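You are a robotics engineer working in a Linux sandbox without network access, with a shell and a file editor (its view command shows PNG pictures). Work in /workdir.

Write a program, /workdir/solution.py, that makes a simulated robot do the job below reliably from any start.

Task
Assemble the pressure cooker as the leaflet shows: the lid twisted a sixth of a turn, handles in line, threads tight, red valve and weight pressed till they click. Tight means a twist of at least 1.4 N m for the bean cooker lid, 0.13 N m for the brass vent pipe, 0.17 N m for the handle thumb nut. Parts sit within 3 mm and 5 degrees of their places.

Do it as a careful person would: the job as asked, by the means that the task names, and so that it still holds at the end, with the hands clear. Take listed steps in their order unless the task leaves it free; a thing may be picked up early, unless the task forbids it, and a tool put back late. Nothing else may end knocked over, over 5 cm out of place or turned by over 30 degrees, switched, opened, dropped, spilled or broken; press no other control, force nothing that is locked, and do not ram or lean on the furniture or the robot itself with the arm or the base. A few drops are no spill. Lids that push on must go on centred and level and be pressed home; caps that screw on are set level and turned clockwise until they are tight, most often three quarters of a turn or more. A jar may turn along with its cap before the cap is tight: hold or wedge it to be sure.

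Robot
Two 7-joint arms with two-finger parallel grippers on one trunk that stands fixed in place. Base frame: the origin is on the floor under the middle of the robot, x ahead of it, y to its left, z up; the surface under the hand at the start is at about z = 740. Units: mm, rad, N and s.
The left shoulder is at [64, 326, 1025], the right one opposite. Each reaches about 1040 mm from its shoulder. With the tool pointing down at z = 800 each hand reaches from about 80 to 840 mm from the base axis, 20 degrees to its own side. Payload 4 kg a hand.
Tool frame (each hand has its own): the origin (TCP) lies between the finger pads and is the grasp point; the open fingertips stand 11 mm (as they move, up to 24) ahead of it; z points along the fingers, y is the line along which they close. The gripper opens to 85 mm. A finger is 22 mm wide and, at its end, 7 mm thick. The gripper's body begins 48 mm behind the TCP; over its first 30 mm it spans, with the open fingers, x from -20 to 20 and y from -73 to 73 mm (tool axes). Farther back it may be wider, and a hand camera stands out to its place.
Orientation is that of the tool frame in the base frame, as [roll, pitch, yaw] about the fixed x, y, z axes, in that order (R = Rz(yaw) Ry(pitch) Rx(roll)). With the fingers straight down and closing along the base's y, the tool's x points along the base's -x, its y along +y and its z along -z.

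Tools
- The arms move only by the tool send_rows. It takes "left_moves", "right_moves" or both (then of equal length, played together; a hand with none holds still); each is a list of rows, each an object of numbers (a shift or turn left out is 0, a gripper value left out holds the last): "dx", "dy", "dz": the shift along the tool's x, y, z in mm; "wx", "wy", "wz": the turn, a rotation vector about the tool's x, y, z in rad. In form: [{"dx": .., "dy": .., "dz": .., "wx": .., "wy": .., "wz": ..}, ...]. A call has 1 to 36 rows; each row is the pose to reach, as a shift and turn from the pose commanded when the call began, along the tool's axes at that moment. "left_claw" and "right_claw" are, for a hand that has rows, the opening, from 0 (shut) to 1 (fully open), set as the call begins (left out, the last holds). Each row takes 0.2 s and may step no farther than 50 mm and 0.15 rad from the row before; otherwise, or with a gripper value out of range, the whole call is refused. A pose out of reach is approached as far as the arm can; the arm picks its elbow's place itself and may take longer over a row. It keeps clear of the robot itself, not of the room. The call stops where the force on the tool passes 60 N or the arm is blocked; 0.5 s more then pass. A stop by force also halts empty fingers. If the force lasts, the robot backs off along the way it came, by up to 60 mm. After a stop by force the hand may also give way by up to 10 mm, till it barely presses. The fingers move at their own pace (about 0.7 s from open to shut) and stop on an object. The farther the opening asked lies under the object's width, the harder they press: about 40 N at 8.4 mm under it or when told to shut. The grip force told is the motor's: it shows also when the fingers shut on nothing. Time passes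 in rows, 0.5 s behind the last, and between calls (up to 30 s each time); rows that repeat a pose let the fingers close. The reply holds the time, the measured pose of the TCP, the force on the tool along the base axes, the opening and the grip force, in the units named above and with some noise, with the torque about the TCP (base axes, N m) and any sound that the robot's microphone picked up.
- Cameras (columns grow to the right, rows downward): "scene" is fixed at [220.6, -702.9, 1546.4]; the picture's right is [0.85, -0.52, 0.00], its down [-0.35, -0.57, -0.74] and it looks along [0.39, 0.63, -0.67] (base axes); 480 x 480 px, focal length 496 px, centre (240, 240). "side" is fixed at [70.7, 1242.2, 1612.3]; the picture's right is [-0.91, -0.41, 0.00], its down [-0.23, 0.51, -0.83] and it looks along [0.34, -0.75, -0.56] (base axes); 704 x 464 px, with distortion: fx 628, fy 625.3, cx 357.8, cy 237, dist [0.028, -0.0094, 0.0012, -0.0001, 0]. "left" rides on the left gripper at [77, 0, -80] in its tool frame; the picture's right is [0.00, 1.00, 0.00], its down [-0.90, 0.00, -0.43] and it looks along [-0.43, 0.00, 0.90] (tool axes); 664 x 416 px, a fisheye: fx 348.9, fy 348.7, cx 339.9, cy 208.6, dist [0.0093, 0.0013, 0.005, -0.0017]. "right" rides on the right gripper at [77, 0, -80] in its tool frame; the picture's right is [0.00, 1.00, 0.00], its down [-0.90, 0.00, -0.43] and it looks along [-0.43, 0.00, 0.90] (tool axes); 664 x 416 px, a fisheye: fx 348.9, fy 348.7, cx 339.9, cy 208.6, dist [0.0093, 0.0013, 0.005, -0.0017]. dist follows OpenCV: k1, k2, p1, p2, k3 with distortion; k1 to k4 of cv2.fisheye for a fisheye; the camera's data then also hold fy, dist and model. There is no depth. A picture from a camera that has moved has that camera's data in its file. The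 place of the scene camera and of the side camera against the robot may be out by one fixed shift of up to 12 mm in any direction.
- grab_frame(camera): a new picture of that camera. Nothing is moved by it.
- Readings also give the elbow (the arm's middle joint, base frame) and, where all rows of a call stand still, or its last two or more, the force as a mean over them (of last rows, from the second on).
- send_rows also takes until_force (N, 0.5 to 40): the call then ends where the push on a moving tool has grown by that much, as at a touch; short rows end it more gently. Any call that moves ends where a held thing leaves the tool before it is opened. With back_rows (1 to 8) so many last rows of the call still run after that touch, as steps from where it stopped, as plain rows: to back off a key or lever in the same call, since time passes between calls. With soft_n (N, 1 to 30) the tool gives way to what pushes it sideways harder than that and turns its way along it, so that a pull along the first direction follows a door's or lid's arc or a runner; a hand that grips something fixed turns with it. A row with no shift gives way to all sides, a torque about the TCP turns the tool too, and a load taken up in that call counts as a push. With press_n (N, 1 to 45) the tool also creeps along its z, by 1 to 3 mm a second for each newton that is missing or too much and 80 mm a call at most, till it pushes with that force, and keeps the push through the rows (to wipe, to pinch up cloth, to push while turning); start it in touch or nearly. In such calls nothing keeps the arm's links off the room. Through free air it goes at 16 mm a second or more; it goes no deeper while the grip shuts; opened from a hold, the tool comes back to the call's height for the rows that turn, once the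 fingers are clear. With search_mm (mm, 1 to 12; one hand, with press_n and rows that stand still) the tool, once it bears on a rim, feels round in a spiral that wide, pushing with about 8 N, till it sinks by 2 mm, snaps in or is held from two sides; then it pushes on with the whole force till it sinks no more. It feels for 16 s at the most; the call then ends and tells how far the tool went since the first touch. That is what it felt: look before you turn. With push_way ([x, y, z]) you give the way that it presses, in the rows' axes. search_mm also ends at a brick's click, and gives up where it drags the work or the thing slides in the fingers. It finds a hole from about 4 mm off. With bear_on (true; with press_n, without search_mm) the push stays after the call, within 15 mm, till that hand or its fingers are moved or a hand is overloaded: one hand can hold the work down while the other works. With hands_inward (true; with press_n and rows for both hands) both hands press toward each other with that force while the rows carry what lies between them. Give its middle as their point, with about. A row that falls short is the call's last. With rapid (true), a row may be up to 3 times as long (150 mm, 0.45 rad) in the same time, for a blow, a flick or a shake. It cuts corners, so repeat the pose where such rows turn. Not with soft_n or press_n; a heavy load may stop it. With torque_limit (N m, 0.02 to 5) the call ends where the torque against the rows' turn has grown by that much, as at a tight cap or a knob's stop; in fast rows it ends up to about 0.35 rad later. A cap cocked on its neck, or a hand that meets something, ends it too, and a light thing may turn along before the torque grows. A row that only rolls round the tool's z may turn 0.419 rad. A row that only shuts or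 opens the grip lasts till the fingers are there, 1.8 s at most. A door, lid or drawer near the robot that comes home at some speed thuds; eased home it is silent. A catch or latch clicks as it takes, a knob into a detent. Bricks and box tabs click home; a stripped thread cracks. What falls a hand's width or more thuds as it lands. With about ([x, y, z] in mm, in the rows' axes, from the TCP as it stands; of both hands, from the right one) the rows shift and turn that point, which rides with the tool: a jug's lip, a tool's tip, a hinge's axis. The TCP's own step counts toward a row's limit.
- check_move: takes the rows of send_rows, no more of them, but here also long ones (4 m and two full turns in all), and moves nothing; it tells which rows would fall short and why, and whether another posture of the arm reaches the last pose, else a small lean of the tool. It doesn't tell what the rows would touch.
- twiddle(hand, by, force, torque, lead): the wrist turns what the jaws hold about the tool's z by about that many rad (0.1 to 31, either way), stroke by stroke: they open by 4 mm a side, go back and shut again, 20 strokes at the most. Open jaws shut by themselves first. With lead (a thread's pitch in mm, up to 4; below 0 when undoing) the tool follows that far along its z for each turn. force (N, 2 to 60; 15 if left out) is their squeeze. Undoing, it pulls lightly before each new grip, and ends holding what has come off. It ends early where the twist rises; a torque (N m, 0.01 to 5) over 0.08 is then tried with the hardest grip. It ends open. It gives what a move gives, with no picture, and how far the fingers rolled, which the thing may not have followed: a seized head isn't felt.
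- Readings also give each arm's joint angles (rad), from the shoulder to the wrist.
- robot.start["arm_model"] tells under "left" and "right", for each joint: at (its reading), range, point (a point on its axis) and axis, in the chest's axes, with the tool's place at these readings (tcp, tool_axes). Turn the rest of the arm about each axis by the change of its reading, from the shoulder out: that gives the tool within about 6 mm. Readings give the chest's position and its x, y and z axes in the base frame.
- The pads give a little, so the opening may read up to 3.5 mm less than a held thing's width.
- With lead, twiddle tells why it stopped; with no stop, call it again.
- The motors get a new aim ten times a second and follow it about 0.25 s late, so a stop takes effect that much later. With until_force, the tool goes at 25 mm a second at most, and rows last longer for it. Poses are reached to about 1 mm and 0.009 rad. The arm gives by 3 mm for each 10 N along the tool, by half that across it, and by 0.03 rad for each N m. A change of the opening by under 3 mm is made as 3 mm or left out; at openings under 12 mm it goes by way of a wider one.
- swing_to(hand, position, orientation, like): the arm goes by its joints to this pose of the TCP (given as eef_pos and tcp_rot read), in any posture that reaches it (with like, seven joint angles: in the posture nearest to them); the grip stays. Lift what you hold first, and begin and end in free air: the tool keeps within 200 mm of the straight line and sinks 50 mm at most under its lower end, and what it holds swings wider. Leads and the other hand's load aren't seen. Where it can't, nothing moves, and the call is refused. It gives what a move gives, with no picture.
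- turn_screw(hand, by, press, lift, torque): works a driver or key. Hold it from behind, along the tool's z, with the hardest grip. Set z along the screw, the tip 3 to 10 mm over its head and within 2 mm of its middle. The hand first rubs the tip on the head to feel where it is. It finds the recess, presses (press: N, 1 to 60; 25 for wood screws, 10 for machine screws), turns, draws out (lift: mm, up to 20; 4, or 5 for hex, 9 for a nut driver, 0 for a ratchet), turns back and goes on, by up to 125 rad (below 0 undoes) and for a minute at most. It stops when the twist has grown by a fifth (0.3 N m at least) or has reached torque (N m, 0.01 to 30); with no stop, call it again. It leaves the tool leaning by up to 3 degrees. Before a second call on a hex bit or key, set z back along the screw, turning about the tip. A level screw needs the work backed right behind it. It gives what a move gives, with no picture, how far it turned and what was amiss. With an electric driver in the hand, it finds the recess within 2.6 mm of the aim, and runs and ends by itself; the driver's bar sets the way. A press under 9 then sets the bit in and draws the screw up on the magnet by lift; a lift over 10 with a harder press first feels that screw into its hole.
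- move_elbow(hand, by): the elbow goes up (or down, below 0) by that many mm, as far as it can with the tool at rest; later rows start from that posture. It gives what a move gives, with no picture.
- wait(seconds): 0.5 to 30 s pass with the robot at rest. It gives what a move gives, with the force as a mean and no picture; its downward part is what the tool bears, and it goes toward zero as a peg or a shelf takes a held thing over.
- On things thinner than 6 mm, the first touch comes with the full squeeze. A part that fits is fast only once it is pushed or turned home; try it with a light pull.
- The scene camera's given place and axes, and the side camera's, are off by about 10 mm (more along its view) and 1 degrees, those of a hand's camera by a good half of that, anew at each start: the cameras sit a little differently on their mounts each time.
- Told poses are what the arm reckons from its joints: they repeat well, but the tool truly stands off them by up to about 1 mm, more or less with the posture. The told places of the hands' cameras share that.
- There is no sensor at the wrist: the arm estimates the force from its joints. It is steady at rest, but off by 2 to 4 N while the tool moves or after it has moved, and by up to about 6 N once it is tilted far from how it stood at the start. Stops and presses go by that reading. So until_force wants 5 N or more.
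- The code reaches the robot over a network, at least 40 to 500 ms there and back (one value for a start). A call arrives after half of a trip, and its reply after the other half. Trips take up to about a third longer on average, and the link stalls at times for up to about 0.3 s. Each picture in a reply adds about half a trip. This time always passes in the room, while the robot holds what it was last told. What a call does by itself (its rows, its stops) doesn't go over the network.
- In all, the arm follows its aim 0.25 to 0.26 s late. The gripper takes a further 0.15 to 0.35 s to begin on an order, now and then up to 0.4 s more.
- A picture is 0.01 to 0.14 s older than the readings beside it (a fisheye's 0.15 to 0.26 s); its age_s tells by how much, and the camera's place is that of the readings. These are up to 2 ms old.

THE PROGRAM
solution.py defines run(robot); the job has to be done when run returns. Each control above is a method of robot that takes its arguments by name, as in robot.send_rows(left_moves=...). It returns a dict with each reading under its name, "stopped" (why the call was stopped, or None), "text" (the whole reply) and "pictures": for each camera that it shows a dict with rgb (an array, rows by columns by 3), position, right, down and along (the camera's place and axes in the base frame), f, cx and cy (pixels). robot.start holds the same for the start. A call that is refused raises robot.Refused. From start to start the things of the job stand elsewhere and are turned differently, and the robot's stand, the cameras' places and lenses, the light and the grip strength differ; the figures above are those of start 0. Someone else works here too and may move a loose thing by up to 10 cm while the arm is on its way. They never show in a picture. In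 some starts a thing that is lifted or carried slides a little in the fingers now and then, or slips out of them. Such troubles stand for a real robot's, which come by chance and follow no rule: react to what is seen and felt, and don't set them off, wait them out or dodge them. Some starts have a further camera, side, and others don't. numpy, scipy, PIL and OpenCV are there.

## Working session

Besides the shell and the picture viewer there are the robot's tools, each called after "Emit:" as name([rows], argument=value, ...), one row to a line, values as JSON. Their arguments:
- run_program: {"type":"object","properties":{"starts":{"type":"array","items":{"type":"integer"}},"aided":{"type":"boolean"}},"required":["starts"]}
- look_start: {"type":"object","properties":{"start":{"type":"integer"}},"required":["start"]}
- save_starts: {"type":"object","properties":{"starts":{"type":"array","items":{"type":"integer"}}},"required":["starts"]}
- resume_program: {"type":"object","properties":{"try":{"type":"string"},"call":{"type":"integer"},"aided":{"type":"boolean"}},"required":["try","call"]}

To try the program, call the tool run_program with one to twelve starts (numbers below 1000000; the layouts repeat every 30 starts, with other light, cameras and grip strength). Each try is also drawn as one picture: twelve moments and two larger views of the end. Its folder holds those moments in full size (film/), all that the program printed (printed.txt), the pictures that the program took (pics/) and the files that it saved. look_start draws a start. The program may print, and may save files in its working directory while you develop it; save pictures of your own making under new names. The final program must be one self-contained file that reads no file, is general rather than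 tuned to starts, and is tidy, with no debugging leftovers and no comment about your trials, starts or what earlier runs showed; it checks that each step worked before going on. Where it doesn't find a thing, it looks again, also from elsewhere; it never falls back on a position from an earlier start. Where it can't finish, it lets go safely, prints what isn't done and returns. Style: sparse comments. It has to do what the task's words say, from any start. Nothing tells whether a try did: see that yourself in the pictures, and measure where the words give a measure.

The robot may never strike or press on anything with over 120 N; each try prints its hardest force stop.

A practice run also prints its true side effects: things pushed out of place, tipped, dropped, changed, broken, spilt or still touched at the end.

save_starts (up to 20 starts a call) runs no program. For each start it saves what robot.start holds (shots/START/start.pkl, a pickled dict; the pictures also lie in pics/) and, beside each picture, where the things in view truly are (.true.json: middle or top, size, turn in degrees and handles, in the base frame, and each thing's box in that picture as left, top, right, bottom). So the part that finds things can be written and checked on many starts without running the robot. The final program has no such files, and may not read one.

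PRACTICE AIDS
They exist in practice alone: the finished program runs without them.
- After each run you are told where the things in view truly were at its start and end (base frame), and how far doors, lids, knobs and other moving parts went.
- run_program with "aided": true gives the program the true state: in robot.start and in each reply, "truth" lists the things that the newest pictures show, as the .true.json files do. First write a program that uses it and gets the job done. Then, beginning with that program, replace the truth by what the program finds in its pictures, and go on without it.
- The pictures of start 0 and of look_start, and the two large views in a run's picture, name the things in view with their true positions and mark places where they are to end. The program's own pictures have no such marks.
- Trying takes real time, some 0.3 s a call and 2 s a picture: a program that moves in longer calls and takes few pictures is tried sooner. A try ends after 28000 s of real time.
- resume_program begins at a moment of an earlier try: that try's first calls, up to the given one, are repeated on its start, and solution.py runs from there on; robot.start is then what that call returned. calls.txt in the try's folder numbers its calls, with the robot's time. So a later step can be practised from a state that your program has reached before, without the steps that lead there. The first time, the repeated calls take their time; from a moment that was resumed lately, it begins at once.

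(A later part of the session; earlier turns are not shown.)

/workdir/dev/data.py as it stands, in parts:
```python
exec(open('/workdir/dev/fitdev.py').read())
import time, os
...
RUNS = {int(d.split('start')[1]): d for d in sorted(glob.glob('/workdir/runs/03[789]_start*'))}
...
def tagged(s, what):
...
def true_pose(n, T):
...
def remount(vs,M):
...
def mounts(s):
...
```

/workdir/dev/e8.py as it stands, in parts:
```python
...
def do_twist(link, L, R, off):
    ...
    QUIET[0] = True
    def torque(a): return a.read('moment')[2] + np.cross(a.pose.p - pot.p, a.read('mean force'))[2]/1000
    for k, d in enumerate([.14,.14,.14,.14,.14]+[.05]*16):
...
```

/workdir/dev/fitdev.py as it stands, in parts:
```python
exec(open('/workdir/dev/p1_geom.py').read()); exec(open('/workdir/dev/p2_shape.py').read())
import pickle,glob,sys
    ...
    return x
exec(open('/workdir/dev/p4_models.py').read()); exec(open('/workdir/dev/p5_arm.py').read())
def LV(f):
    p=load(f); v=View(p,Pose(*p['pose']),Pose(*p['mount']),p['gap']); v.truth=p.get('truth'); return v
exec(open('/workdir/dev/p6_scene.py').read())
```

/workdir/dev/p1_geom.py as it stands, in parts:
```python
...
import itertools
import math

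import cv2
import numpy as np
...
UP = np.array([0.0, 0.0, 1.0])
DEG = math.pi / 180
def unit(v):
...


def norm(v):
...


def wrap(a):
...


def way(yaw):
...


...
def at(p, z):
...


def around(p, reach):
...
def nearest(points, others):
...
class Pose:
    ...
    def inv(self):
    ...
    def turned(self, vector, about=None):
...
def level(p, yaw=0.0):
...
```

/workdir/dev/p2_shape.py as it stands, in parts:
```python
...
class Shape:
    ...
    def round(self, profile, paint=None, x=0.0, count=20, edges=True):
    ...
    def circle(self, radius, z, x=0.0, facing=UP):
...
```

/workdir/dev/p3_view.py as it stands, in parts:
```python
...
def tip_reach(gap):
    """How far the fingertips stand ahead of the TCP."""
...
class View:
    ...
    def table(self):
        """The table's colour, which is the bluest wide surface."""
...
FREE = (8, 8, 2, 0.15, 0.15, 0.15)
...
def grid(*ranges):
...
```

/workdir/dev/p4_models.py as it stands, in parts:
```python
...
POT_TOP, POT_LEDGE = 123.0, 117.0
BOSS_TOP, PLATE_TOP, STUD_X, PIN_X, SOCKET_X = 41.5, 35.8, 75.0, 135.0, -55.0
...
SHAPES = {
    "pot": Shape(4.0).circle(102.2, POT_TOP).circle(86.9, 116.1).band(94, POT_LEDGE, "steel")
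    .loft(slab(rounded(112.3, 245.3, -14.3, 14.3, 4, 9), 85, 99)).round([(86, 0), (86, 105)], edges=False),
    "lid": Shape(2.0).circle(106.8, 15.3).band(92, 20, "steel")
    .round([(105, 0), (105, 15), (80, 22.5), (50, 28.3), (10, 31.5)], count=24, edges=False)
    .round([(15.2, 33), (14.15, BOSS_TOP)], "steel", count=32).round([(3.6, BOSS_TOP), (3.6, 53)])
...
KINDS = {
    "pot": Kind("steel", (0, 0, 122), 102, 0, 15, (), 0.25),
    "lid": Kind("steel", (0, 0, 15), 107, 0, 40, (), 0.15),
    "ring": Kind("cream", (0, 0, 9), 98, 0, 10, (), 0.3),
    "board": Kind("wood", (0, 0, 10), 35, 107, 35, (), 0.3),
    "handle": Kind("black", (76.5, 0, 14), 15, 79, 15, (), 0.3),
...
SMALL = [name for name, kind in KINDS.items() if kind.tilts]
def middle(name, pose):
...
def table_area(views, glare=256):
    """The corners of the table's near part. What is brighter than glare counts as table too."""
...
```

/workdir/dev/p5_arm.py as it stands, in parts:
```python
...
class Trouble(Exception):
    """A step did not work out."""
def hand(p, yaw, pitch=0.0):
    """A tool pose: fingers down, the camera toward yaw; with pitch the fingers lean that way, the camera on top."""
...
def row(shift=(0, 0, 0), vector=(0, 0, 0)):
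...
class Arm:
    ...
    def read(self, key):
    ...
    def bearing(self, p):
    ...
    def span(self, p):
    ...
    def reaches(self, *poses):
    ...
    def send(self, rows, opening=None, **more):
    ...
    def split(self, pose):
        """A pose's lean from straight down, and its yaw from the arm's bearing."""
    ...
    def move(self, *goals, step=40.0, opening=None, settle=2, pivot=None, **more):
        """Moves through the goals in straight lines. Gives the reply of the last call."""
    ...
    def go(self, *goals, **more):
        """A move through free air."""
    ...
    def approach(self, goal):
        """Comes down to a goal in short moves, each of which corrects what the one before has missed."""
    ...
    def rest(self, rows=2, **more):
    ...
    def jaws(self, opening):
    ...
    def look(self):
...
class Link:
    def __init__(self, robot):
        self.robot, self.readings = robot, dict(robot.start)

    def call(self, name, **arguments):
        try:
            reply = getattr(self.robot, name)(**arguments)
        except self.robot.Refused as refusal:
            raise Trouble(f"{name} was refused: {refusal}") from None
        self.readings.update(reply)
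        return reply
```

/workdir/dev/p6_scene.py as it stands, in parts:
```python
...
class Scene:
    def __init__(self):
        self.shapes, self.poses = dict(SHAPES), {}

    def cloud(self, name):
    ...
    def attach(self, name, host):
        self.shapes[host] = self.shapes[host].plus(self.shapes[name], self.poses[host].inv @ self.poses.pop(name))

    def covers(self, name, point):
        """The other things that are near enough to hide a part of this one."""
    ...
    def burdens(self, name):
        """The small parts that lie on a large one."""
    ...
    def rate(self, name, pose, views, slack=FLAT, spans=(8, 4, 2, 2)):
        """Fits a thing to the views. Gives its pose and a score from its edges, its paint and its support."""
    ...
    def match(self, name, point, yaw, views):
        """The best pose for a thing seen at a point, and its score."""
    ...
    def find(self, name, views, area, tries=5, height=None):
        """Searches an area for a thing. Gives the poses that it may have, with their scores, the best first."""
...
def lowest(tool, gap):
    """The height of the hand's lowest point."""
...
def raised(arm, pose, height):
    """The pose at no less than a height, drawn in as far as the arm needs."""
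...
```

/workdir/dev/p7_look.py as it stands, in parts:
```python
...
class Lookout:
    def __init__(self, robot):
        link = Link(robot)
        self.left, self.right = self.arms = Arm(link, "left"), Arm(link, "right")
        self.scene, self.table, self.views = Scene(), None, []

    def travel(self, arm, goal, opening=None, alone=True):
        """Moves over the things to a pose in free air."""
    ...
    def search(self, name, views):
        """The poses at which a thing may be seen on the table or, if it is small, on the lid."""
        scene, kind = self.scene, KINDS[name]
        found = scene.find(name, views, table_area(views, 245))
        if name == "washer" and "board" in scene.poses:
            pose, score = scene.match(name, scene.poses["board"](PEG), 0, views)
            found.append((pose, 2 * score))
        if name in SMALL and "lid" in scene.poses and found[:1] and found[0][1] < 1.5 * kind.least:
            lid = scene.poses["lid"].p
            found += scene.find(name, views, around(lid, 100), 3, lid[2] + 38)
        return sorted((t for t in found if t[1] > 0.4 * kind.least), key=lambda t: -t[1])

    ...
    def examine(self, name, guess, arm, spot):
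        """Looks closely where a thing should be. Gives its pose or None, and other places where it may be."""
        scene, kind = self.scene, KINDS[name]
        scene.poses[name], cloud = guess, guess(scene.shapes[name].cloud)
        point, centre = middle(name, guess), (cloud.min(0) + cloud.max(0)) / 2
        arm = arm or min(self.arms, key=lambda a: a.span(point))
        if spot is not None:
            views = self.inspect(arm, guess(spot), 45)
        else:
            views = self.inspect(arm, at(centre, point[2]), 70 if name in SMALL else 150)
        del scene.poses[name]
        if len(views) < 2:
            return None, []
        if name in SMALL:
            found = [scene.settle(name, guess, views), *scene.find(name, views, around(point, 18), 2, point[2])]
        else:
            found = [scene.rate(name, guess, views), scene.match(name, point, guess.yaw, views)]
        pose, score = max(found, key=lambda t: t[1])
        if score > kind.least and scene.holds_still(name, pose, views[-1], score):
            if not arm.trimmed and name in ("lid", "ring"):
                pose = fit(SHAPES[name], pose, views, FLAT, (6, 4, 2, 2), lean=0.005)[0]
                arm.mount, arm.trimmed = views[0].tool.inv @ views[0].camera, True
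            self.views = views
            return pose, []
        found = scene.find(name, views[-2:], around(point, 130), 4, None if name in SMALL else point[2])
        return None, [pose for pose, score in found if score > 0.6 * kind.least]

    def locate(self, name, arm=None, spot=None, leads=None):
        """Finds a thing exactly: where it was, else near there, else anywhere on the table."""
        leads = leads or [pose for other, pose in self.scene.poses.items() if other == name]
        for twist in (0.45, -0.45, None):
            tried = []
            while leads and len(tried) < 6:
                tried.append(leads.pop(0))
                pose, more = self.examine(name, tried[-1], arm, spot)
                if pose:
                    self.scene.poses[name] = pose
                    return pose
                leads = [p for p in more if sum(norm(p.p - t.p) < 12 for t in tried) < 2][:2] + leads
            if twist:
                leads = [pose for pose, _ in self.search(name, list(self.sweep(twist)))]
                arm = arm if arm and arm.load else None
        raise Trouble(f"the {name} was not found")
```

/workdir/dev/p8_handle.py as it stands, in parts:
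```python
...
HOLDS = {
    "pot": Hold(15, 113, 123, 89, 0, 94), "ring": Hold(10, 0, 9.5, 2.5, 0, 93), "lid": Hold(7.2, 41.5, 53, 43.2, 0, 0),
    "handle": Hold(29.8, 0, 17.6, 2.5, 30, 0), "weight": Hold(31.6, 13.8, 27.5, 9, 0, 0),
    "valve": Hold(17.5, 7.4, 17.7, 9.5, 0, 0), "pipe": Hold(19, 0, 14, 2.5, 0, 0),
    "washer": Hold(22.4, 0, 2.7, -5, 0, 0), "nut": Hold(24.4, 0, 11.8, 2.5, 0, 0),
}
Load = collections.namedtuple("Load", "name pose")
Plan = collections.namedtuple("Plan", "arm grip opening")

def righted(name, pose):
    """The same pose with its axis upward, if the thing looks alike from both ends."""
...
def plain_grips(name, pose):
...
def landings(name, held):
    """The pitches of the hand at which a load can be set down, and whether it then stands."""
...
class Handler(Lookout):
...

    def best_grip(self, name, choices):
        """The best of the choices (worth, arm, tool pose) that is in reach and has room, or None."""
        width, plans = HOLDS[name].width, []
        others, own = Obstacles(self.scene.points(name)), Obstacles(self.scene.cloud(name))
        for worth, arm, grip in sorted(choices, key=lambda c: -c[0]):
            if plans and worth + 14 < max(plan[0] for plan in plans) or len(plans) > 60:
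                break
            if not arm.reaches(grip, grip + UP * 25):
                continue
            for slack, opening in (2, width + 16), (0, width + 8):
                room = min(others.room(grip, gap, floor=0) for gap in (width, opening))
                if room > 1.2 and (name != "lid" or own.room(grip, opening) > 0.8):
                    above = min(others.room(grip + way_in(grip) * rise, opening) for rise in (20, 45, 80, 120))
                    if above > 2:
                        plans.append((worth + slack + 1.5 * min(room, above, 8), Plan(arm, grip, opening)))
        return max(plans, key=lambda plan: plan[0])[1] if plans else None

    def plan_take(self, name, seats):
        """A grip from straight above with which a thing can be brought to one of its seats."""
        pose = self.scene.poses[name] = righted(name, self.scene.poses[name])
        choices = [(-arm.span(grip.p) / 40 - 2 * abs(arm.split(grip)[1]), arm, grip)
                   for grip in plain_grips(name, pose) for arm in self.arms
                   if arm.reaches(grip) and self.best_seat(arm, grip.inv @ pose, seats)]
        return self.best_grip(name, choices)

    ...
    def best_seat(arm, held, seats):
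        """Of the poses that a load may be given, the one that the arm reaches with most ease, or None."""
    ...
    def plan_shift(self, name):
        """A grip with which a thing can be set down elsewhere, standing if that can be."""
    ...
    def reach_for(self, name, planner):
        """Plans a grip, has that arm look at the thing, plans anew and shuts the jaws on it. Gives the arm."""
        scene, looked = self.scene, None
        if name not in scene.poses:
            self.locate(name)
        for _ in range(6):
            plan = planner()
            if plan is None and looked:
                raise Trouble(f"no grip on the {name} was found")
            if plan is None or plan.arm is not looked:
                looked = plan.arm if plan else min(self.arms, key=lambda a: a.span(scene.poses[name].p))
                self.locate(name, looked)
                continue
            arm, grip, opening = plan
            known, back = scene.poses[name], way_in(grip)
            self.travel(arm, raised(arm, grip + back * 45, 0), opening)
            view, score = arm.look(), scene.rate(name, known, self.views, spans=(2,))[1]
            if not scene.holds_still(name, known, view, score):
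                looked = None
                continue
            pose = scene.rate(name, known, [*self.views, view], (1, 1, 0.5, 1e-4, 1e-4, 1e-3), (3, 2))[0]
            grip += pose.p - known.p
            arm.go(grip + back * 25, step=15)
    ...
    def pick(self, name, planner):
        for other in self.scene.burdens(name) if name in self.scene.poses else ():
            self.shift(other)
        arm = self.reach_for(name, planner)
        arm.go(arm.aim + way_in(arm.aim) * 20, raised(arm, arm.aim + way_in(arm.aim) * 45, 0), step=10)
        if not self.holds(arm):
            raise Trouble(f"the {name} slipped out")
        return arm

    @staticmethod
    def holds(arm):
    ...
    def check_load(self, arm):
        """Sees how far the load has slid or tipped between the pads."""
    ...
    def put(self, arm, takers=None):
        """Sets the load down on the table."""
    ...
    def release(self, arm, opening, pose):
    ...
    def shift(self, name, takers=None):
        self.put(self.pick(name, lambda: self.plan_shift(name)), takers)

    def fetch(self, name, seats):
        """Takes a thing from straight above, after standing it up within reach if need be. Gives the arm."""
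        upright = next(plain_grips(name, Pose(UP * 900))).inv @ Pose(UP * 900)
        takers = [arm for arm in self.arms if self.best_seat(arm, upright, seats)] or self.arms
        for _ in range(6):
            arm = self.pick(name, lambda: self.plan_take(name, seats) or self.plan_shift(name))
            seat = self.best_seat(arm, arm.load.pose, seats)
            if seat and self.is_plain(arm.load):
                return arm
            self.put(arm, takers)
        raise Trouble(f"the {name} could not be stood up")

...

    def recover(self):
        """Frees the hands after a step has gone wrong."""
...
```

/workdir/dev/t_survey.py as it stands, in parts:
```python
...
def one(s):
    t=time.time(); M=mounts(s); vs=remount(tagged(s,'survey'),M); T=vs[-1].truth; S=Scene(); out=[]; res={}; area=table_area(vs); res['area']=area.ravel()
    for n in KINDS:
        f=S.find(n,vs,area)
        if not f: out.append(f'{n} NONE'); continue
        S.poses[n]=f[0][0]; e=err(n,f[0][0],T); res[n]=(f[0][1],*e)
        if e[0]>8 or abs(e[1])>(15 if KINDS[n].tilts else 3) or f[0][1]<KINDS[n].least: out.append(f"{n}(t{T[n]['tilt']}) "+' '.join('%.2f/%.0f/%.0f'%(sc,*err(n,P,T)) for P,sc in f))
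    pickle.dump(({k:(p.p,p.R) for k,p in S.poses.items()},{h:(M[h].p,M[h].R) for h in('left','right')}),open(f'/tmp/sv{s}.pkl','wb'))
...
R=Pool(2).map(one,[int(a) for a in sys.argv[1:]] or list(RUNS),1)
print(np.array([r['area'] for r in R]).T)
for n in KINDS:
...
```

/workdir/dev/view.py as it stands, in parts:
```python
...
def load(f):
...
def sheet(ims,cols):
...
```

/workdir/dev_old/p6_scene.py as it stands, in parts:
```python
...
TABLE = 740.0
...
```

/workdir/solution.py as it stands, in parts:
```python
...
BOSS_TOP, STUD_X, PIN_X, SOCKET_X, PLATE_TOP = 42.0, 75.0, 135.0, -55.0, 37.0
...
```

```bash
cd /workdir && export OMP_NUM_THREADS=1 && python3 - <<'E'
s=open('dev/p8_handle.py').read()
s=s.replace('Plan = collections.namedtuple("Plan", "arm grip opening")','Plan = collections.namedtuple("Plan", "arm grip opening final")')
s=s.replace("def best_grip(self, name, choices):","def best_grip(self, name, choices, final=False):")
s=s.replace("Plan(arm, grip, opening)))","Plan(arm, grip, opening, final)))")
s=s.replace("""grip.inv @ pose, seats)]
        return self.best_grip(name, choices)""","""grip.inv @ pose, seats)]
        return self.best_grip(name, choices, True)""")
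s=s.replace("shuts the jaws on it. Gives the arm.","shuts the jaws on it. Gives the plan.")
s=s.replace("arm, grip, opening = plan\n","arm, grip, opening, _ = plan\n")
s=s.replace("""            del scene.poses[name]
            return arm
""","""            del scene.poses[name]
            return plan
""")
s=s.replace("""        arm = self.reach_for(name, planner)
        arm.go(""","""        plan = self.reach_for(name, planner)
        arm = plan.arm
        arm.go(""")
s=s.replace("""slipped out")
        return arm
""","""slipped out")
        return plan
""")
s=s.replace("self.plan_shift(name)), takers)\n\n    def fetch","self.plan_shift(name)).arm, takers)\n\n    def fetch")
old=s[s.index("            arm = self.pick(name, lambda: self.plan_take"):s.index("    def recover")]
s=s.replace(old,'''            plan = self.pick(name, lambda: self.plan_take(name, seats) or self.plan_shift(name))
            if plan.final:
                return plan.arm
            self.put(plan.arm, takers)
        raise Trouble(f"the {name} could not be stood up")

''')
open('dev/p8_handle.py','w').write(s)
s=open('dev/p5_arm.py').read()
s=s.replace("self.robot, self.readings = robot, dict(robot.start)","self.robot, self.readings, self.clicks = robot, dict(robot.start), 0")
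s=s.replace('''        self.readings.update(reply)
''','''        self.readings.update(reply)
        self.clicks += bool(re.search("heard:.*(snap|click)", reply.get("text", "")))
''')
open('dev/p5_arm.py','w').write(s)
s=open('dev/p1_geom.py').read()
s=s.replace("import math\n","import math\nimport re\n")
open('dev/p1_geom.py','w').write(s)
s=open('dev/p7_look.py').read()
s=s.replace("""        link = Link(robot)
        self.left, self.right = self.arms = Arm(link, "left"), Arm(link, "right")""","""        self.link = Link(robot)
        self.left, self.right = self.arms = Arm(self.link, "left"), Arm(self.link, "right")""")
open('dev/p7_look.py','w').write(s)
E
cat > dev/p9_job.py <<'E'


# ---------------------------------------------------------------- the job

LID_Z, LID_TURN, LID_TORQUE = 116.0, 60 * DEG, 2.1

# Where a part goes on the lid: how far along it, the height of the rim or stud that it must pass, how much lower it
# has surely done so, its height at home, and the twist with which it is screwed on.
Seat = collections.namedtuple("Seat", "x top entry home torque")
SEATS = {
    "handle": Seat(STUD_X, 65.7, 6, PLATE_TOP, 0), "nut": Seat(STUD_X, 65.7, 3, 53.4, 0.26),
    "valve": Seat(SOCKET_X, 39.1, 2.3, 31.5, 0), "washer": Seat(0, 53, 3, BOSS_TOP, 0),
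    "pipe": Seat(0, 53, 2.3, 44.3, 0.2), "weight": Seat(0, 80.3, 6, 58.5, 0),
}
PROBES = [(0, 0), (0, 4), (0, 0)] + [r * way(a * DEG)[:2] for r, step in ((1.3, 60), (2.5, 40)) for a in range(0, 360, step)]


def seat_poses(place, any_yaw=True):
    return [place @ level([0, 0, 0], yaw) for yaw in np.arange(0, 360, 15 if any_yaw else 360) * DEG]


def bracket_grip(lid):
    return hand(lid([72, 0, 28.5 + tip_reach(21)]), lid.yaw)


def pot_grip(pot):
    return hand(pot([222, 0, 104]), pot.yaw, -25 * DEG)


class Assembly(Handler):
    @property
    def host(self):
        """What stands for the pot: the lid, once the two are one."""
        return "lid" if "pot" in self.scene.joined else "pot"

    @staticmethod
    def can_mount(arm, name, pot):
        p = pot([SEATS[name].x, 0, LID_Z + SEATS[name].home + HOLDS[name].tips + 70])
        return arm.reaches(hand(p, arm.bearing(p)))

    def workable(self, pot):
        """Whether the arms reach all that is left to do on a pot that stands so."""
        grips = [bracket_grip(pot @ level(UP * LID_Z, yaw)) + UP * 25 for yaw in (LID_TURN, 0)]
        if self.host == "pot" and not (self.left.reaches(*grips) and self.right.reaches(pot_grip(pot) + UP * 50)):
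            return False
        return all(any(self.can_mount(arm, name, pot) for arm in self.arms) for name in SEATS if name not in self.scene.joined)

    def plan_pot(self):
        """The best place for the pot, and the things to be taken out of its way."""
        scene, plans = self.scene, []
        now = level(at(scene.poses[self.host].p, TABLE), scene.poses[self.host].yaw)
        outline = cKDTree(now(SHAPES["pot"].cloud)[:, :2])
        others = {name: scene.cloud(name)[::3, :2] for name in scene.poses if name != self.host}
        for shift in np.c_[grid((260, 10), (220, 10)), np.zeros(53 * 45)]:
            pot, far = now + shift, now + shift + np.array([10 * shift.any(), 0, 0])
            if pot.p[0] < self.table[0, 0] + 80 or not self.workable(far):
                continue
            cost, blockers = 0.3 * norm(shift) + 25 * shift.any(), []
            for name, points in others.items():
                off = points - now.p[:2]
                along = np.clip(off @ shift[:2] / (shift @ shift + 1e-9), 0, 1)
                swept = np.linalg.norm(off - along[:, None] * shift[:2], axis=1).min()
                hit = swept < min(105, np.linalg.norm(off, axis=1).min() - 1)
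                if name in SEATS:
                    crowded = outline.query(points - shift[:2], distance_upper_bound=60)[0].min() < 60
                    hit = hit or crowded and name != "handle"
                    nearer = min(self.arms, key=lambda arm: arm.span(points[0]))
                    cost += 120 * (not self.can_mount(nearer, name, far))
                if hit:
                    cost += {"board": 2000, "lid": 300, "ring": 300, "washer": 300}.get(name, 60)
                    blockers += [name] * (name != "board")
            plans.append((cost, pot, blockers))
        if not plans:
            raise Trouble("there is no place for the pot that both arms reach")
        return min(plans, key=lambda plan: plan[0])[1:]

    def plan_drag(self, goal):
        name, pose = self.host, self.scene.poses[self.host]
        shift, choices = at(goal.p - pose.p, 0), []
        for grip, arm in itertools.product(plain_grips(name, pose), self.arms):
            side = unit(at(grip.p - pose.p, 0))
            if side @ way(pose.yaw) < 0.7 and arm.reaches(grip + shift, grip + shift + UP * 50):
                choices.append((40 * side @ unit(shift) - arm.span(grip.p) / 40 - abs(arm.split(grip)[1]), arm, grip))
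        return self.best_grip(name, choices)

    def place_pot(self):
        """Slides the pot to where both arms can work on it."""
        scene, name = self.scene, self.host
        if name not in scene.poses:
            self.locate(name)
        for _ in range(4):
            goal, blockers = self.plan_pot()
            shift = at(goal.p - scene.poses[name].p, 0)
            self.reserved = np.concatenate([goal(SHAPES["pot"].cloud[::4]) - shift * s for s in np.linspace(0, 1, 6)])
            for other in blockers:
                if self.plan_shift(other):
                    self.shift(other)
            self.reserved = self.reserved[:0]
            if not shift.any():
                return
            arm, _, opening, _ = self.reach_for(name, lambda: self.plan_drag(goal))
            arm.move(arm.aim + at(goal.p - (arm.pose @ arm.load.pose).p, 0), step=5, until_force=25)
            self.release(arm, max(opening, 30), arm.pose @ arm.load.pose)
            self.locate(name)
        raise Trouble("the pot did not stay where it was put")

    def ready_pot(self):
        pose = self.scene.poses.get(self.host) or self.locate(self.host)
        if not self.workable(level(at(pose.p, TABLE), pose.yaw)):
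            self.place_pot()
        return self.scene.poses[self.host]

    def aim_load(self, arm, seats, height):
        """Brings the load over one of its seats. Gives the tool pose that puts it there."""
        for _ in range(2):
            seat = self.best_seat(arm, arm.load.pose, seats)
            if seat is None:
                raise Trouble(f"the place of the {arm.load.name} is out of reach")
            self.travel(arm, raised(arm, seat @ arm.load.pose.inv + UP * height, 0))
            before, held = arm.load.pose, self.check_load(arm)
            if norm(before.p - held.p) < 3:
                break
        return seat @ held.inv

    def feel(self, arm, tools, top, entry):
        """Lowers the load gently at one tool pose after the other till it passes what lies top above it."""
        tops = []
        for tool in tools:
            arm.approach(tool + UP * (max(tops, default=top) + 3))
            arm.move(tool - UP * 3, step=1.5, until_force=6, settle=0)
            height = arm.pose.p[2] - tool.p[2]
            if not self.holds(arm):
                break
            if height < max(tops, default=top) - entry:
                return height
            tops.append(height)
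            arm.go(arm.aim + UP * 5, step=5)
        raise Trouble(f"the {arm.load.name} did not go on")

    def seal(self):
        scene = self.scene
        arm = self.fetch("ring", seat_poses(self.ready_pot() + UP * POT_LEDGE))
        pot = self.locate("pot", arm)
        tool = self.aim_load(arm, seat_poses(pot + UP * POT_LEDGE), 35)
        tool += UP * max(0.5, pot.p[2] + POT_TOP + 0.8 - lowest(tool, arm.gap))
        arm.approach(tool + UP * 9)
        arm.move(tool, step=1.5, until_force=6)
        self.release(arm, 22, pot + UP * POT_LEDGE)
        pot = self.locate("pot", arm)
        ring, score = scene.rate("ring", pot + UP * POT_LEDGE, self.views, FREE)
        scene.poses["ring"] = ring
        if score < 0.15 or ring.tilt > 1.2 * DEG or norm(ring.p - pot.p - UP * POT_LEDGE) > 2.5:
            raise Trouble("the ring does not lie on the ledge")
        scene.attach("ring", "pot")

    def lid_is_on(self):
        lid, pot = self.scene.poses.get("lid"), self.scene.poses.get("pot")
        return bool(lid and pot) and norm((lid.p - pot.p)[:2]) < 4 and abs(lid.p[2] - pot.p[2] - LID_Z) < 3.5

    def set_lid(self):
        self.ready_pot()
        seat = self.locate("pot", self.left) @ level(UP * LID_Z, LID_TURN)
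        arm = self.fetch("lid", [seat])
        tool = self.aim_load(arm, [seat], 35)
        tools = [tool.turned(UP * yaw * DEG) + np.r_[shift, 0] for shift, yaw in
                 (((0, 0), 0), ((0, 0), 2), ((0, 0), -2), ((2, 0), 0), ((-2, 0), 0), ((0, 2), 0), ((0, -2), 0))]
        self.feel(arm, tools, 7, 3.5)
        self.release(arm, 25, arm.pose @ arm.load.pose)
        self.locate("lid", self.left)
        if not self.lid_is_on():
            raise Trouble("the lid does not sit on the pot")

    def clamp(self, arm, name, grip_of, width):
        """Shuts a hand on the closed pot, at a place given by the pose of the lid or the pot."""
        known = self.scene.poses[name]
        self.travel(arm, raised(arm, grip_of(known) + UP * 55, 0), width + 22, alone=arm is self.right)
        pose, score = self.scene.rate(name, known, [arm.look()], (2, 2, 0.1, 1e-4, 1e-4, 0.02), (6, 3, 2))
        grip = grip_of(pose if name == "lid" and score > KINDS[name].least else known)
        arm.go(grip + UP * 35, step=15)
        arm.move(grip, step=4, until_force=9)
        if norm(arm.pose.p - grip.p) > 3 or abs(arm.jaws(0) - width) > 4:
            raise Trouble(f"the {arm.name} hand has no hold on the {name}")

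    def twist_lid(self):
        """The right hand holds the pot by its handle while the left one turns the lid by its bracket."""
        scene, left = self.scene, self.left
        self.clamp(self.right, "pot", pot_grip, 29)
        self.clamp(left, "lid", bracket_grip, 21)
        lid, tight = scene.poses["lid"], False
        to_go, about = wrap(lid.yaw - scene.poses["pot"].yaw), left.pose.inv(at(lid.p, left.pose.p[2]))
        while to_go > -0.3 and not tight:
            step, more = 0.14 if to_go > 0.45 else 0.05, {"press_n": 8} if to_go > 0.65 else {}
            reply = left.send([row(vector=UP * step / 2)] + [row(vector=UP * step)] * 5, about=about.tolist(), **more)
            twist = left.read("moment")[2] + np.cross(left.pose.p - lid.p, left.read("mean force"))[2] / 1000
            to_go, tight = to_go - step, abs(twist) > LID_TORQUE
            if reply["stopped"]:
                break
        scene.poses["lid"] = level(lid.p, left.pose.yaw)
        for arm, opening in (left, 42), (self.right, 52):
            arm.jaws(opening)
            arm.aim = arm.pose
        for arm in self.arms:
            arm.go(arm.aim + UP * 25, raised(arm, arm.aim + UP * 60, 0), step=12)
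        lid = self.locate("lid", left, [110, 0, 100])
        pot = level(at(lid.p, TABLE), scene.poses["pot"].yaw)
        pot = max((scene.rate("pot", level(pot.p, pot.yaw + yaw * DEG), self.views, (0.3, 0.3, 0.3, 1e-4, 1e-4, 0.1))
                   for yaw in (0, -2, 2, -4, 4)), key=lambda t: t[1])[0]
        scene.poses["pot"] = pot
        if not (tight and self.lid_is_on() and abs(wrap(lid.yaw - pot.yaw)) < 3.5 * DEG):
            raise Trouble("the lid is not tight with the handles in line")
        scene.attach("pot", "lid")

    def close(self):
        if not self.lid_is_on():
            self.set_lid()
        self.twist_lid()

    def miss(self, name):
        """How far a part is beside its seat and above it."""
        lid, pose, seat = self.scene.poses.get("lid"), self.scene.poses.get(name), SEATS[name]
        if not (lid and pose):
            return math.inf, math.inf
        pose = lid.inv @ righted(name, pose)
        askew = pose.tilt > 5 * DEG or name == "handle" and abs(pose.yaw) > 3 * DEG
        return math.inf if askew else math.hypot(pose.p[0] - seat.x, pose.p[1]), pose.p[2] - seat.home

    def insert(self, name):
        """Brings a part onto its stud or into its socket. Gives the arm, which still holds it."""
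        seat = SEATS[name]
        home, top = level([seat.x, 0, seat.home]), seat.top - seat.home
        arm = self.fetch(name, seat_poses(self.ready_pot() @ home, name != "handle"))
        lid = self.locate("lid", arm, [seat.x + HOLDS[name].along, 0, seat.top + 10 + HOLDS[name].tips])
        tool = self.aim_load(arm, seat_poses(lid @ home, name != "handle"), top + 14)
        height = self.feel(arm, [tool + tool.R[:, :2] @ probe for probe in PROBES], top, seat.entry)
        if name == "handle" and height > 5:
            tool = Pose(at(arm.pose.p, tool.p[2]), tool.R)
            tools = [tool.turned(UP * yaw * DEG, lid(home.p)) for yaw in (1, -1, 2, -2, 3, -3)]
            self.feel(arm, tools, height, 5)
        return arm

    def screw(self, arm, torque):
        for _ in range(4):
            stopped = self.link.call("twiddle", hand=arm.name, by=20, force=15, torque=torque, lead=1.0)["stopped"]
            arm.aim = arm.pose
            if "torque asked" in (stopped or ""):
                return True
        return False

    def press(self, arm, clicks):
        for force in (12, 20, 30, 42):
            if self.link.clicks == clicks:
                arm.rest(6, press_n=force)
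        return self.link.clicks > clicks

    def mount(self, name):
        scene, seat, clicks = self.scene, SEATS[name], self.link.clicks
        beside, above = self.miss(name)
        if beside < 2.5 and above < seat.top - seat.home - 1.5:
            arm = self.reach_for(name, lambda: self.plan_take(name, [scene.poses[name]])).arm
        else:
            arm = self.insert(name)
        if seat.torque:
            fast = self.screw(arm, seat.torque)
        else:
            fast = name not in ("valve", "weight") or self.press(arm, clicks)
        home = level([seat.x, 0, seat.home])
        self.release(arm, HOLDS[name].width + 16, scene.poses["lid"] @ home)
        guess = self.locate("lid", arm, [seat.x, 0, seat.top + 25]) @ home
        found = [scene.rate(name, guess, self.views, FREE, (4, 3, 2))]
        if name in SMALL:
            found.append(scene.match(name, middle(name, guess), 0, self.views))
        scene.poses[name], score = max(found, key=lambda t: t[1])
        if score < 0.5 * KINDS[name].least:
            self.locate(name, arm)
        beside, above = self.miss(name)
        if not fast or beside > 2 or abs(above) > 1.8:
            raise Trouble(f"the {name} is not home")
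        scene.attach(name, "lid")

    def attempt(self, step):
        """Carries out a step, anew if it goes wrong. Tells whether it worked."""
        for _ in range(5):
            try:
                step()
                return True
            except Trouble as trouble:
                print(f"Setback: {trouble}.")
            try:
                self.recover()
            except Trouble as trouble:
                print(f"Setback: {trouble}.")
        return False


def run(robot):
    job = Assembly(robot)
    steps = [("finding the parts", job.survey), ("placing the pot", job.place_pot), ("the ring", job.seal),
             ("the lid", job.close)] + [(f"the {name}", functools.partial(job.mount, name)) for name in SEATS]
    steps.append(("taking the hands away", job.recover))
    for k, (_, step) in enumerate(steps):
        if not job.attempt(step):
            print("Not done: " + ", ".join(what for what, _ in steps[k:]) + ".")
            return
    print("The cooker is assembled.")
E
python3 - <<'E'
s=open('/workdir/dev/p6_scene.py').read()
s=s.replace("self.shapes, self.poses = dict(SHAPES), {}","self.shapes, self.poses, self.joined = dict(SHAPES), {}, set()")
s=s.replace("self.poses.pop(name))\n","self.poses.pop(name))\n        self.joined.add(name)\n")
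open('/workdir/dev/p6_scene.py','w').write(s)
s=open('/workdir/dev/fitdev.py').read()
s=s.replace("exec(open('/workdir/dev/p6_scene.py').read())","for _f in ('p6_scene','p7_look','p8_handle','p9_job'): exec(open(f'/workdir/dev/{_f}.py').read())")
open('/workdir/dev/fitdev.py','w').write(s)
s=open('/workdir/dev/t_survey.py').read()
s=s.replace("S=Scene(); out=[]; res={}; area=table_area(vs)","J=Lookout.__new__(Lookout); S=J.scene=Scene(); out=[]; res={}; area=table_area(vs,245)").replace("f=S.find(n,vs,area)","f=J.search(n,vs)")
s=s.replace("or f[0][1]<KINDS[n].least:","or not f[0][1]>max(1.2*KINDS[n].least,1.6*max([t[1] for t in f[1:]],default=0)):").replace("for P,sc in f))","for P,sc in f[:3]))").replace("print(np.array([r['area'] for r in R]).T)","print(np.array([r['area'] for r in R])[:,[0,1,3]].T)")
open('/workdir/dev/t_survey.py','w').write(s)
E
time python3 dev/t_survey.py; time python3 dev/t_close.py
```

```text
63 16s pipe(t90) 0.44/2/-2 0.32/699/-90 0.14/655/90 | nut(t43) 0.37/873/0 0.32/1/3 0.23/763/-43
62 17s pipe(t90) 0.33/1/-2 0.21/796/-90 | nut(t37) 0.39/318/13 0.39/1/5 0.17/733/40
64 14s pipe(t90) 0.35/1/-2 0.27/791/-90 0.14/764/-65
65 19s weight(t134) 0.26/1/-0 0.13/301/36 | pipe(t90) 0.42/2/1 0.27/694/-90 0.12/140/-82
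66 16s pipe(t90) 0.31/2/-2 0.26/606/-90 | nut(t37) 0.39/319/13 0.32/1/1 0.15/274/-37
67 17s pipe(t106) 0.35/2/0 0.28/736/-106 0.12/731/-106 | nut(t26) 0.37/1/2 0.30/758/-26 0.28/292/30
68 18s pipe(t85) 0.32/1/0 0.25/741/-85 0.14/736/-85 | nut(t0) 0.26/635/0 0.26/2/0 0.24/700/69
69 24s pipe(t90) 0.34/2/0 0.17/502/-90 | nut(t41) 0.26/2/3 0.21/839/-41 0.20/790/-41
70 21s pipe(t90) 0.30/2/-1 0.23/850/-90
74 17s washer(t0) 0.35/12/21 0.27/79/0 0.26/188/0
75 20s weight(t83) 0.19/3/26 0.14/114/85 0.11/541/-62 | pipe(t90) 0.38/3/-5 0.33/459/-90 0.16/429/90
76 16s pipe(t90) 0.43/1/0 0.35/777/-90 0.14/764/90
77 18s pipe(t90) 0.30/747/-90 0.27/15/90 0.16/716/-90 | nut(t0) 0.41/1/0 0.27/495/64 0.25/482/0
78 18s nut(t0) 0.36/1/0 0.30/724/43 0.18/366/0
79 21s pipe(t90) 0.35/1/1 0.25/703/-90 0.14/659/90
80 17s pipe(t90) 0.38/793/-90 0.24/0/2 | nut(t0) 0.42/494/50 0.26/840/76 0.23/1/0
81 16s pipe(t90) 0.36/1/-1 0.17/793/-90
82 14s pipe(t90) 0.44/0/-1 0.29/499/-90
83 15s pipe(t90) 0.41/2/-4 0.35/759/-90 0.15/764/90
84 14s pipe(t92) 0.39/1/-2 0.38/760/-92 0.13/813/-92
85 16s pipe(t90) 0.37/1/-2 0.29/655/-90 0.16/602/90
87 15s pipe(t90) 0.41/1/0 0.34/704/-90 0.13/704/90
88 21s valve(t0) 0.54/3/18 | pipe(t90) 0.34/2/-2 0.19/684/-90 0.14/629/90 | nut(t0) 0.42/3/0 0.26/299/56 0.17/433/19
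89 14s pipe(t90) 0.35/615/-90 0.16/638/90 0.12/118/-90
91 15s pipe(t90) 0.34/1/-1 0.16/813/-90 0.13/246/48
[[ 428.  480.  376.  376.  428.  372.  476.  476.  428.  428.  416.  424.  476.  376.  424.  380.  424.  428.  380.  380.  428.  424.  428.  380.  380.  428.  368.
   376.  380.  424.]
 [-756. -704. -704. -704. -760. -656. -804. -604. -608. -804. -804. -704. -608. -656. -704. -608. -804. -656. -756. -756. -756. -656. -804. -656. -708. -756. -656.
  -704. -608. -704.]
 [ 652.  700.  700.  700.  656.  752.  604.  800.  800.  600.  604.  704.  800.  752.  704.  800.  604.  752.  656.  656.  624.  752.  600.  752.  704.  652.  752.
   704.  800.  708.]]
pot 30 score [0.38 0.44 0.5 ] err [0.81 1.54] [0.25 0.67]
lid 30 score [0.2  0.25 0.32] err [0.71 2.18] [0.36 0.79]
ring 30 score [0.6  0.68 0.74] err [0.71 2.06] [0. 0.]
board 30 score [0.47 0.51 0.54] err [0.88 1.72] [0.21 0.53]
handle 30 score [0.47 0.52 0.64] err [0.74 1.86] [0.27 0.58]
weight 30 score [0.19 0.41 0.48] err [1.26 2.87] [ 0.   25.78]
valve 30 score [0.52 0.53 0.62] err [1.31 2.74] [ 0.   17.78]
pipe 27 score [0.3  0.33 0.39] err [1.54 3.12] [1.66 5.06]
washer 29 score [0.49 0.57 0.72] err [2.01 2.66] [0. 0.]
nut 25 score [0.26 0.38 0.53] err [1.4  3.44] [ 0.   13.34]
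64 weight moved between
64 5s pot(t0) 0.48/0.5/-14
66 8s pot(t0) 0.43/0.9/9 | 1:nut(t37) 0.23/111/31 0.22/63/9 0.17/17/16
71 7s pot(t0) 0.41/1.0/-175
78 7s 1:handle(t0) 0.23/1/-0 0.10/113/13 0.08/187/-167
83 6s 1:nut(t0) 0.44/132/87 0.39/2/0
86 7s pot(t0) 0.43/0.6/-13
pot 30 score [0.37 0.43 0.54] err [0.67 1.1  1.61] [  0.34 174.89] single [0.3  0.5  0.62] [0.67 1.74] 2nd 0.09
lid 30 score [0.24 0.27 0.33] err [0.48 1.12 1.3 ] [0.29 0.69] single [0.24 0.26 0.33] [0.52 1.52] 2nd 0.04
ring 30 score [0.65 0.72 0.77] err [0.53 1.03 1.67] [0. 0.] single [0.58 0.73 0.78] [0.59 1.76] 2nd 0.0
handle 30 score [0.44 0.56 0.65] err [0.65 1.13 1.78] [0.22 0.73] single [0.23 0.46 0.62] [0.67 1.75] 2nd 0.13
weight 29 score [0.28 0.44 0.52] err [0.65 1.26 1.43] [0.   1.78] single [0.38 0.43 0.52] [1.08 2.48] 2nd 0.08
valve 30 score [0.47 0.56 0.71] err [0.68 1.13 1.98] [0.   4.23] single [0.55 0.57 0.76] [1.06 3.12] 2nd 0.0
pipe 30 score [0.33 0.41 0.48] err [0.7  1.32 2.44] [0.27 0.76] single [0.31 0.43 0.54] [0.78 7.15] 2nd 0.15
washer 30 score [0.34 0.35 0.39] err [0.96 1.43 1.52] [0. 0.] single [0.33 0.35 0.42] [1.58 4.66] 2nd 0.18
nut 30 score [0.29 0.35 0.48] err [0.68 1.23 1.68] [0.   4.49] single [0.23 0.36 0.46] [  1.39 132.38] 2nd 0.39
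real	4m14.108s
user	8m16.812s
sys	0m1.803s

real	1m42.683s
user	3m19.758s
sys	0m0.608s
```

```bash
cd /workdir && export OMP_NUM_THREADS=1 && python3 - <<'E'
s=open('dev/p7_look.py').read()
old=s[s.index('        if name in SMALL and "lid" in scene.poses'):s.index("        return sorted((t for t in found")]
s=s.replace(old,'''        if name in SMALL and "pot" in scene.joined and "lid" in scene.poses:
            lid = scene.poses["lid"]
            studs = lid([[x, 0, 45] for x in (0, SOCKET_X, STUD_X, PIN_X)])
            found += [t for t in scene.find(name, views, around(lid.p, 100), 4, lid.p[2] + 38)
                      if nearest([middle(name, t[0])], studs) > 16]
''')
s=s.replace("table_area(views, 245))","table_area(views, 245) + [[-12], [12]])")
open('dev/p7_look.py','w').write(s)
E
cat > dev/t_plan.py <<'E'
exec(open('/workdir/dev/data.py').read())
from multiprocessing import Pool
START=pickle.load(open(sorted(glob.glob('/workdir/shots/*/start.pkl'))[0],'rb'))
class Fake: start=START
def job(s):
    J=Assembly(Fake); J.scene.poses={k:Pose(*p) for k,p in pickle.load(open(f'/tmp/cl{s}.pkl','rb')).items()}
    vs=remount(tagged(s,'survey'),mounts(s)); J.table=table_area(vs); T=tagged(s,'ring')[0].truth
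    J.scene.poses['pot']=level(at(true_pose('pot',T).p,740),true_pose('pot',T).yaw)
    return J
def desc(J,n,p):
    if p is None: return 'NONE'
    held=p.grip.inv@J.scene.poses[n]; L=list(landings(n,held))
    return f"{p.arm.name[0]}{'' if p.final else '~%d/%d>%s'%(math.atan2(-p.grip.R[2,0]*-1,-p.grip.R[2,2])/DEG,p.grip.R[2,1]/DEG,'S' if any(l[1] for l in L) else 'L')}{'' if p.opening-HOLDS[n].width>10 else 'n'}"
def one(s):
    J=job(s); t=time.time(); pot=J.scene.poses['pot']
    try: goal,bl=J.plan_pot()
    except Trouble as e: return print(s,e)
    out=f"{s} {time.time()-t:.0f}s {pot.p[:2].round()}->{goal.p[:2].round()} drag {desc(J,'pot',(J.plan_drag(goal) or Plan(J.left,pot,0,1))._replace(final=True))} R{sum(J.can_mount(J.right,n,goal) for n in SEATS)} bl "+' '.join(n+':'+desc(J,n,J.plan_shift(n)) for n in bl)+' bur '+' '.join(o+'/'+n for n in ('ring','lid','handle') for o in J.scene.burdens(n))+' |'
    J.scene.poses['pot']=goal
    for n in bl: del J.scene.poses[n]
    lid=goal@level(UP*LID_Z)
    for n in ('ring','lid',*SEATS):
        if n in bl: continue
        seats=seat_poses(goal+UP*POT_LEDGE) if n=='ring' else [lid@level([0,0,0],LID_TURN)] if n=='lid' else seat_poses(lid@level([SEATS[n].x,0,SEATS[n].home]),n!='handle')
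        t=time.time(); d=desc(J,n,J.plan_take(n,seats) or J.plan_shift(n))
        if len(d)>1: out+=f" {n}({J.scene.poses[n].tilt/DEG:.0f}):{d}"+('' if time.time()-t<3 else f'[{time.time()-t:.0f}s]')
        if n in ('ring',): del J.scene.poses[n]
        if n=='lid': J.scene.poses[n]=lid
        if n in SEATS: J.scene.poses[n]=lid@level([SEATS[n].x,0,SEATS[n].home])
    print(out,flush=True)
if __name__=='__main__': Pool(2).map(one,[int(a) for a in sys.argv[1:]] or list(RUNS),1)
E
time python3 dev/t_plan.py
```

```text
63 1s [762.  49.]->[582.  79.] drag l R5 bl handle:l~0/0>S washer:l~0/0>S bur nut/ring pipe/ring | nut(44):r~0/0>S valve(0):r~0/0>S pipe(89):r~0/0>L
62 1s [719. -28.]->[539.  82.] drag r R6 bl handle:l~0/0>S weight:r~0/0>S bur pipe/ring | nut(38):r~0/0>S pipe(90):r~0/-14>L
64 1s [600.  40.]->[590.  30.] drag l R6 bl  bur  | pipe(90):r~0/0>L
65 1s [658.  52.]->[588.  22.] drag l R6 bl  bur  | pipe(90):r~0/0>L weight(134):r~20/0>L
66 1s [650. -10.]->[590.  30.] drag r R6 bl handle:l~0/0>S bur nut/ring pipe/ring | nut(39):r~0/0>S valve(0):r~5/0>S pipe(90):r~0/0>L weight(180):r~-29/0>L
68 0s [732. -60.]->[592.  30.] drag r R6 bl handle:l~0/0>S bur nut/ring pipe/ring | pipe(85):r~-25/0>S
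67 1s [625.  76.]->[575.  46.] drag l R6 bl valve:r~0/0>S bur pipe/ring weight/ring | nut(27):r~0/0>S pipe(106):r~5/0>L
70 1s [715. 183.]->[515. 103.] drag l R6 bl handle:l~0/0>S washer:r~0/0>S nut:r~0/0>S bur  | pipe(89):r~-29/0>S weight(85):r~-29/0>S
69 1s [750. 136.]->[650. 176.] drag l R0 bl handle:l~0/0>S bur nut/ring valve/ring | nut(42):r~0/0>S valve(0):r~0/0>S pipe(90):l~0/0>L weight(0):r~0/0>S
72 1s [650. -60.]->[580.  10.] drag r R6 bl handle:l~0/0>S bur  | valve(94):r~0/0>Ln pipe(90):r~-34/0>Sn
71 1s [695. -67.]->[585.  13.] drag r R6 bl handle:r~-40/0>S washer:r~0/0>S bur  | pipe(90):r~55/0>S weight(0):r~5/0>S
73 1s [699.  36.]->[509. 166.] drag l R5 bl handle:l~0/0>S bur weight/ring | nut(0):r~15/0>S valve(180):r~-29/0>L pipe(90):r~-34/0>S
75 1s [630.  81.]->[570.  51.] drag l R6 bl pipe:r~0/0>L bur  | weight(84):r~-25/0>S
76 1s [650.  40.]->[570.  90.] drag l R5 bl valve:l~-9/0>S bur nut/ring | handle(0):l~15/0>S nut(37):r~0/0>S pipe(90):r~-34/0>S
74 1s [712. 180.]->[652. 180.] drag l R0 bl  bur  | lid(0):l~5/0>S handle(0):l~55/0>S[4s] valve(0):r~0/0>S pipe(90):l~0/0>L weight(0):r~0/0>S
78 1s [686. -65.]->[586.  15.] drag r R6 bl handle:l~0/0>S nut:r~0/0>S bur  | pipe(80):r~-34/0>S weight(0):r~5/0>S
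77 2s [648. 129.]->[588.  69.] drag l R5 bl nut:l~-14/0>S bur  | pipe(90):r~0/0>L
80 1s [651.  53.]->[581.  43.] drag l R6 bl handle:l~0/0>S bur nut/ring | pipe(89):r~0/0>L
79 1s [716.  85.]->[546.  75.] drag l R6 bl handle:l~0/0>S weight:r~0/0>S valve:r~0/0>S washer:l~0/0>S bur  | nut(0):r~5/0>S pipe(90):r~0/0>L
81 1s [623.   1.]->[593.  31.] drag l R6 bl  bur  | pipe(89):NONE
83 1s [698.  82.]->[618. 112.] drag l R2 bl handle:l~0/0>S bur  | pipe(90):r~-29/0>S weight(0):r~0/0>S
82 1s [650. -10.]->[510. 110.] drag l R6 bl handle:l~0/0>S valve:r~20/0>S bur  | pipe(90):r~0/0>L weight(180):r~-29/0>L
84 1s [650. -60.]->[570. -10.] drag r R6 bl handle:l~0/0>S bur pipe/ring | nut(0):r~15/0>S pipe(91):r~0/0>L
85 2s [679. 127.]->[579.   7.] drag l R6 bl nut:r~0/0>S bur  | pipe(90):r~0/0>L
86 1s [612.  28.]->[572.  48.] drag l R6 bl nut:r~0/0>S bur pipe/ring weight/ring | valve(180):r~-29/0>L pipe(89):r~-40/0>S
87 1s [667. -13.]->[587.  17.] drag r R6 bl handle:l~0/0>S valve:r~0/0>S bur  | pipe(90):r~0/0>L
88 1s [640.  74.]->[570.  54.] drag l R6 bl  bur pipe/ring weight/ring | pipe(90):r~0/0>L
90 2s [632. 157.]->[552.  77.] drag l R6 bl  bur  | pipe(90):r~0/0>L weight(134):r~9/0>L
89 1s [611.  47.]->[591.  27.] drag l R6 bl weight:r~0/0>S bur  | handle(0):l~-40/0>S pipe(89):r~-29/0>S
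91 1s [698.  77.]->[598.  37.] drag l R5 bl handle:l~0/0>S bur  | valve(0):r~0/0>S pipe(90):r~0/0>L
real	1m8.223s
user	2m12.094s
sys	0m0.528s
```

```bash
cd /workdir && export OMP_NUM_THREADS=1 && cat > dev/maps.py <<'E'
exec(open('/workdir/dev/t_plan.py').read().split("if __name__")[0])
COL=dict(pot=(90,90,90),lid=(160,160,160),ring=(0,160,160),board=(40,110,170),handle=(0,0,0),weight=(120,0,120),valve=(0,0,255),pipe=(0,190,230),washer=(0,100,255),nut=(255,0,0))
def chart(J,goal=None,k=0.55,title=''):
    im=np.full((int(560*k),int(1300*k),3),255,np.uint8); f=lambda p:(np.c_[650-p[:,1],900-p[:,0]]*k).astype(int)
    a,b=f(J.table); cv2.rectangle(im,tuple(a),tuple(b),(255,230,200),-1)
    for n in J.scene.poses:
        for u in f(J.scene.cloud(n)): cv2.circle(im,tuple(u),0,COL[n],-1)
    if goal:
        for u in f(goal(np.asarray(SHAPES['pot'].rows)[:,:3])): cv2.circle(im,tuple(u),0,(0,160,0),-1)
    cv2.putText(im,title,(5,15),0,.5,(0,0,0)); return im
if __name__=='__main__':
    ims=[]
    for s in map(int,sys.argv[1:]):
        J=job(s); ims.append(chart(J,J.plan_pot()[0],title=str(s)))
    cv2.imwrite('/tmp/a.png',sheet(ims,2))
E
python3 dev/maps.py 69 74 81 73 70 63 83 76
```

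```text
(no output)
```

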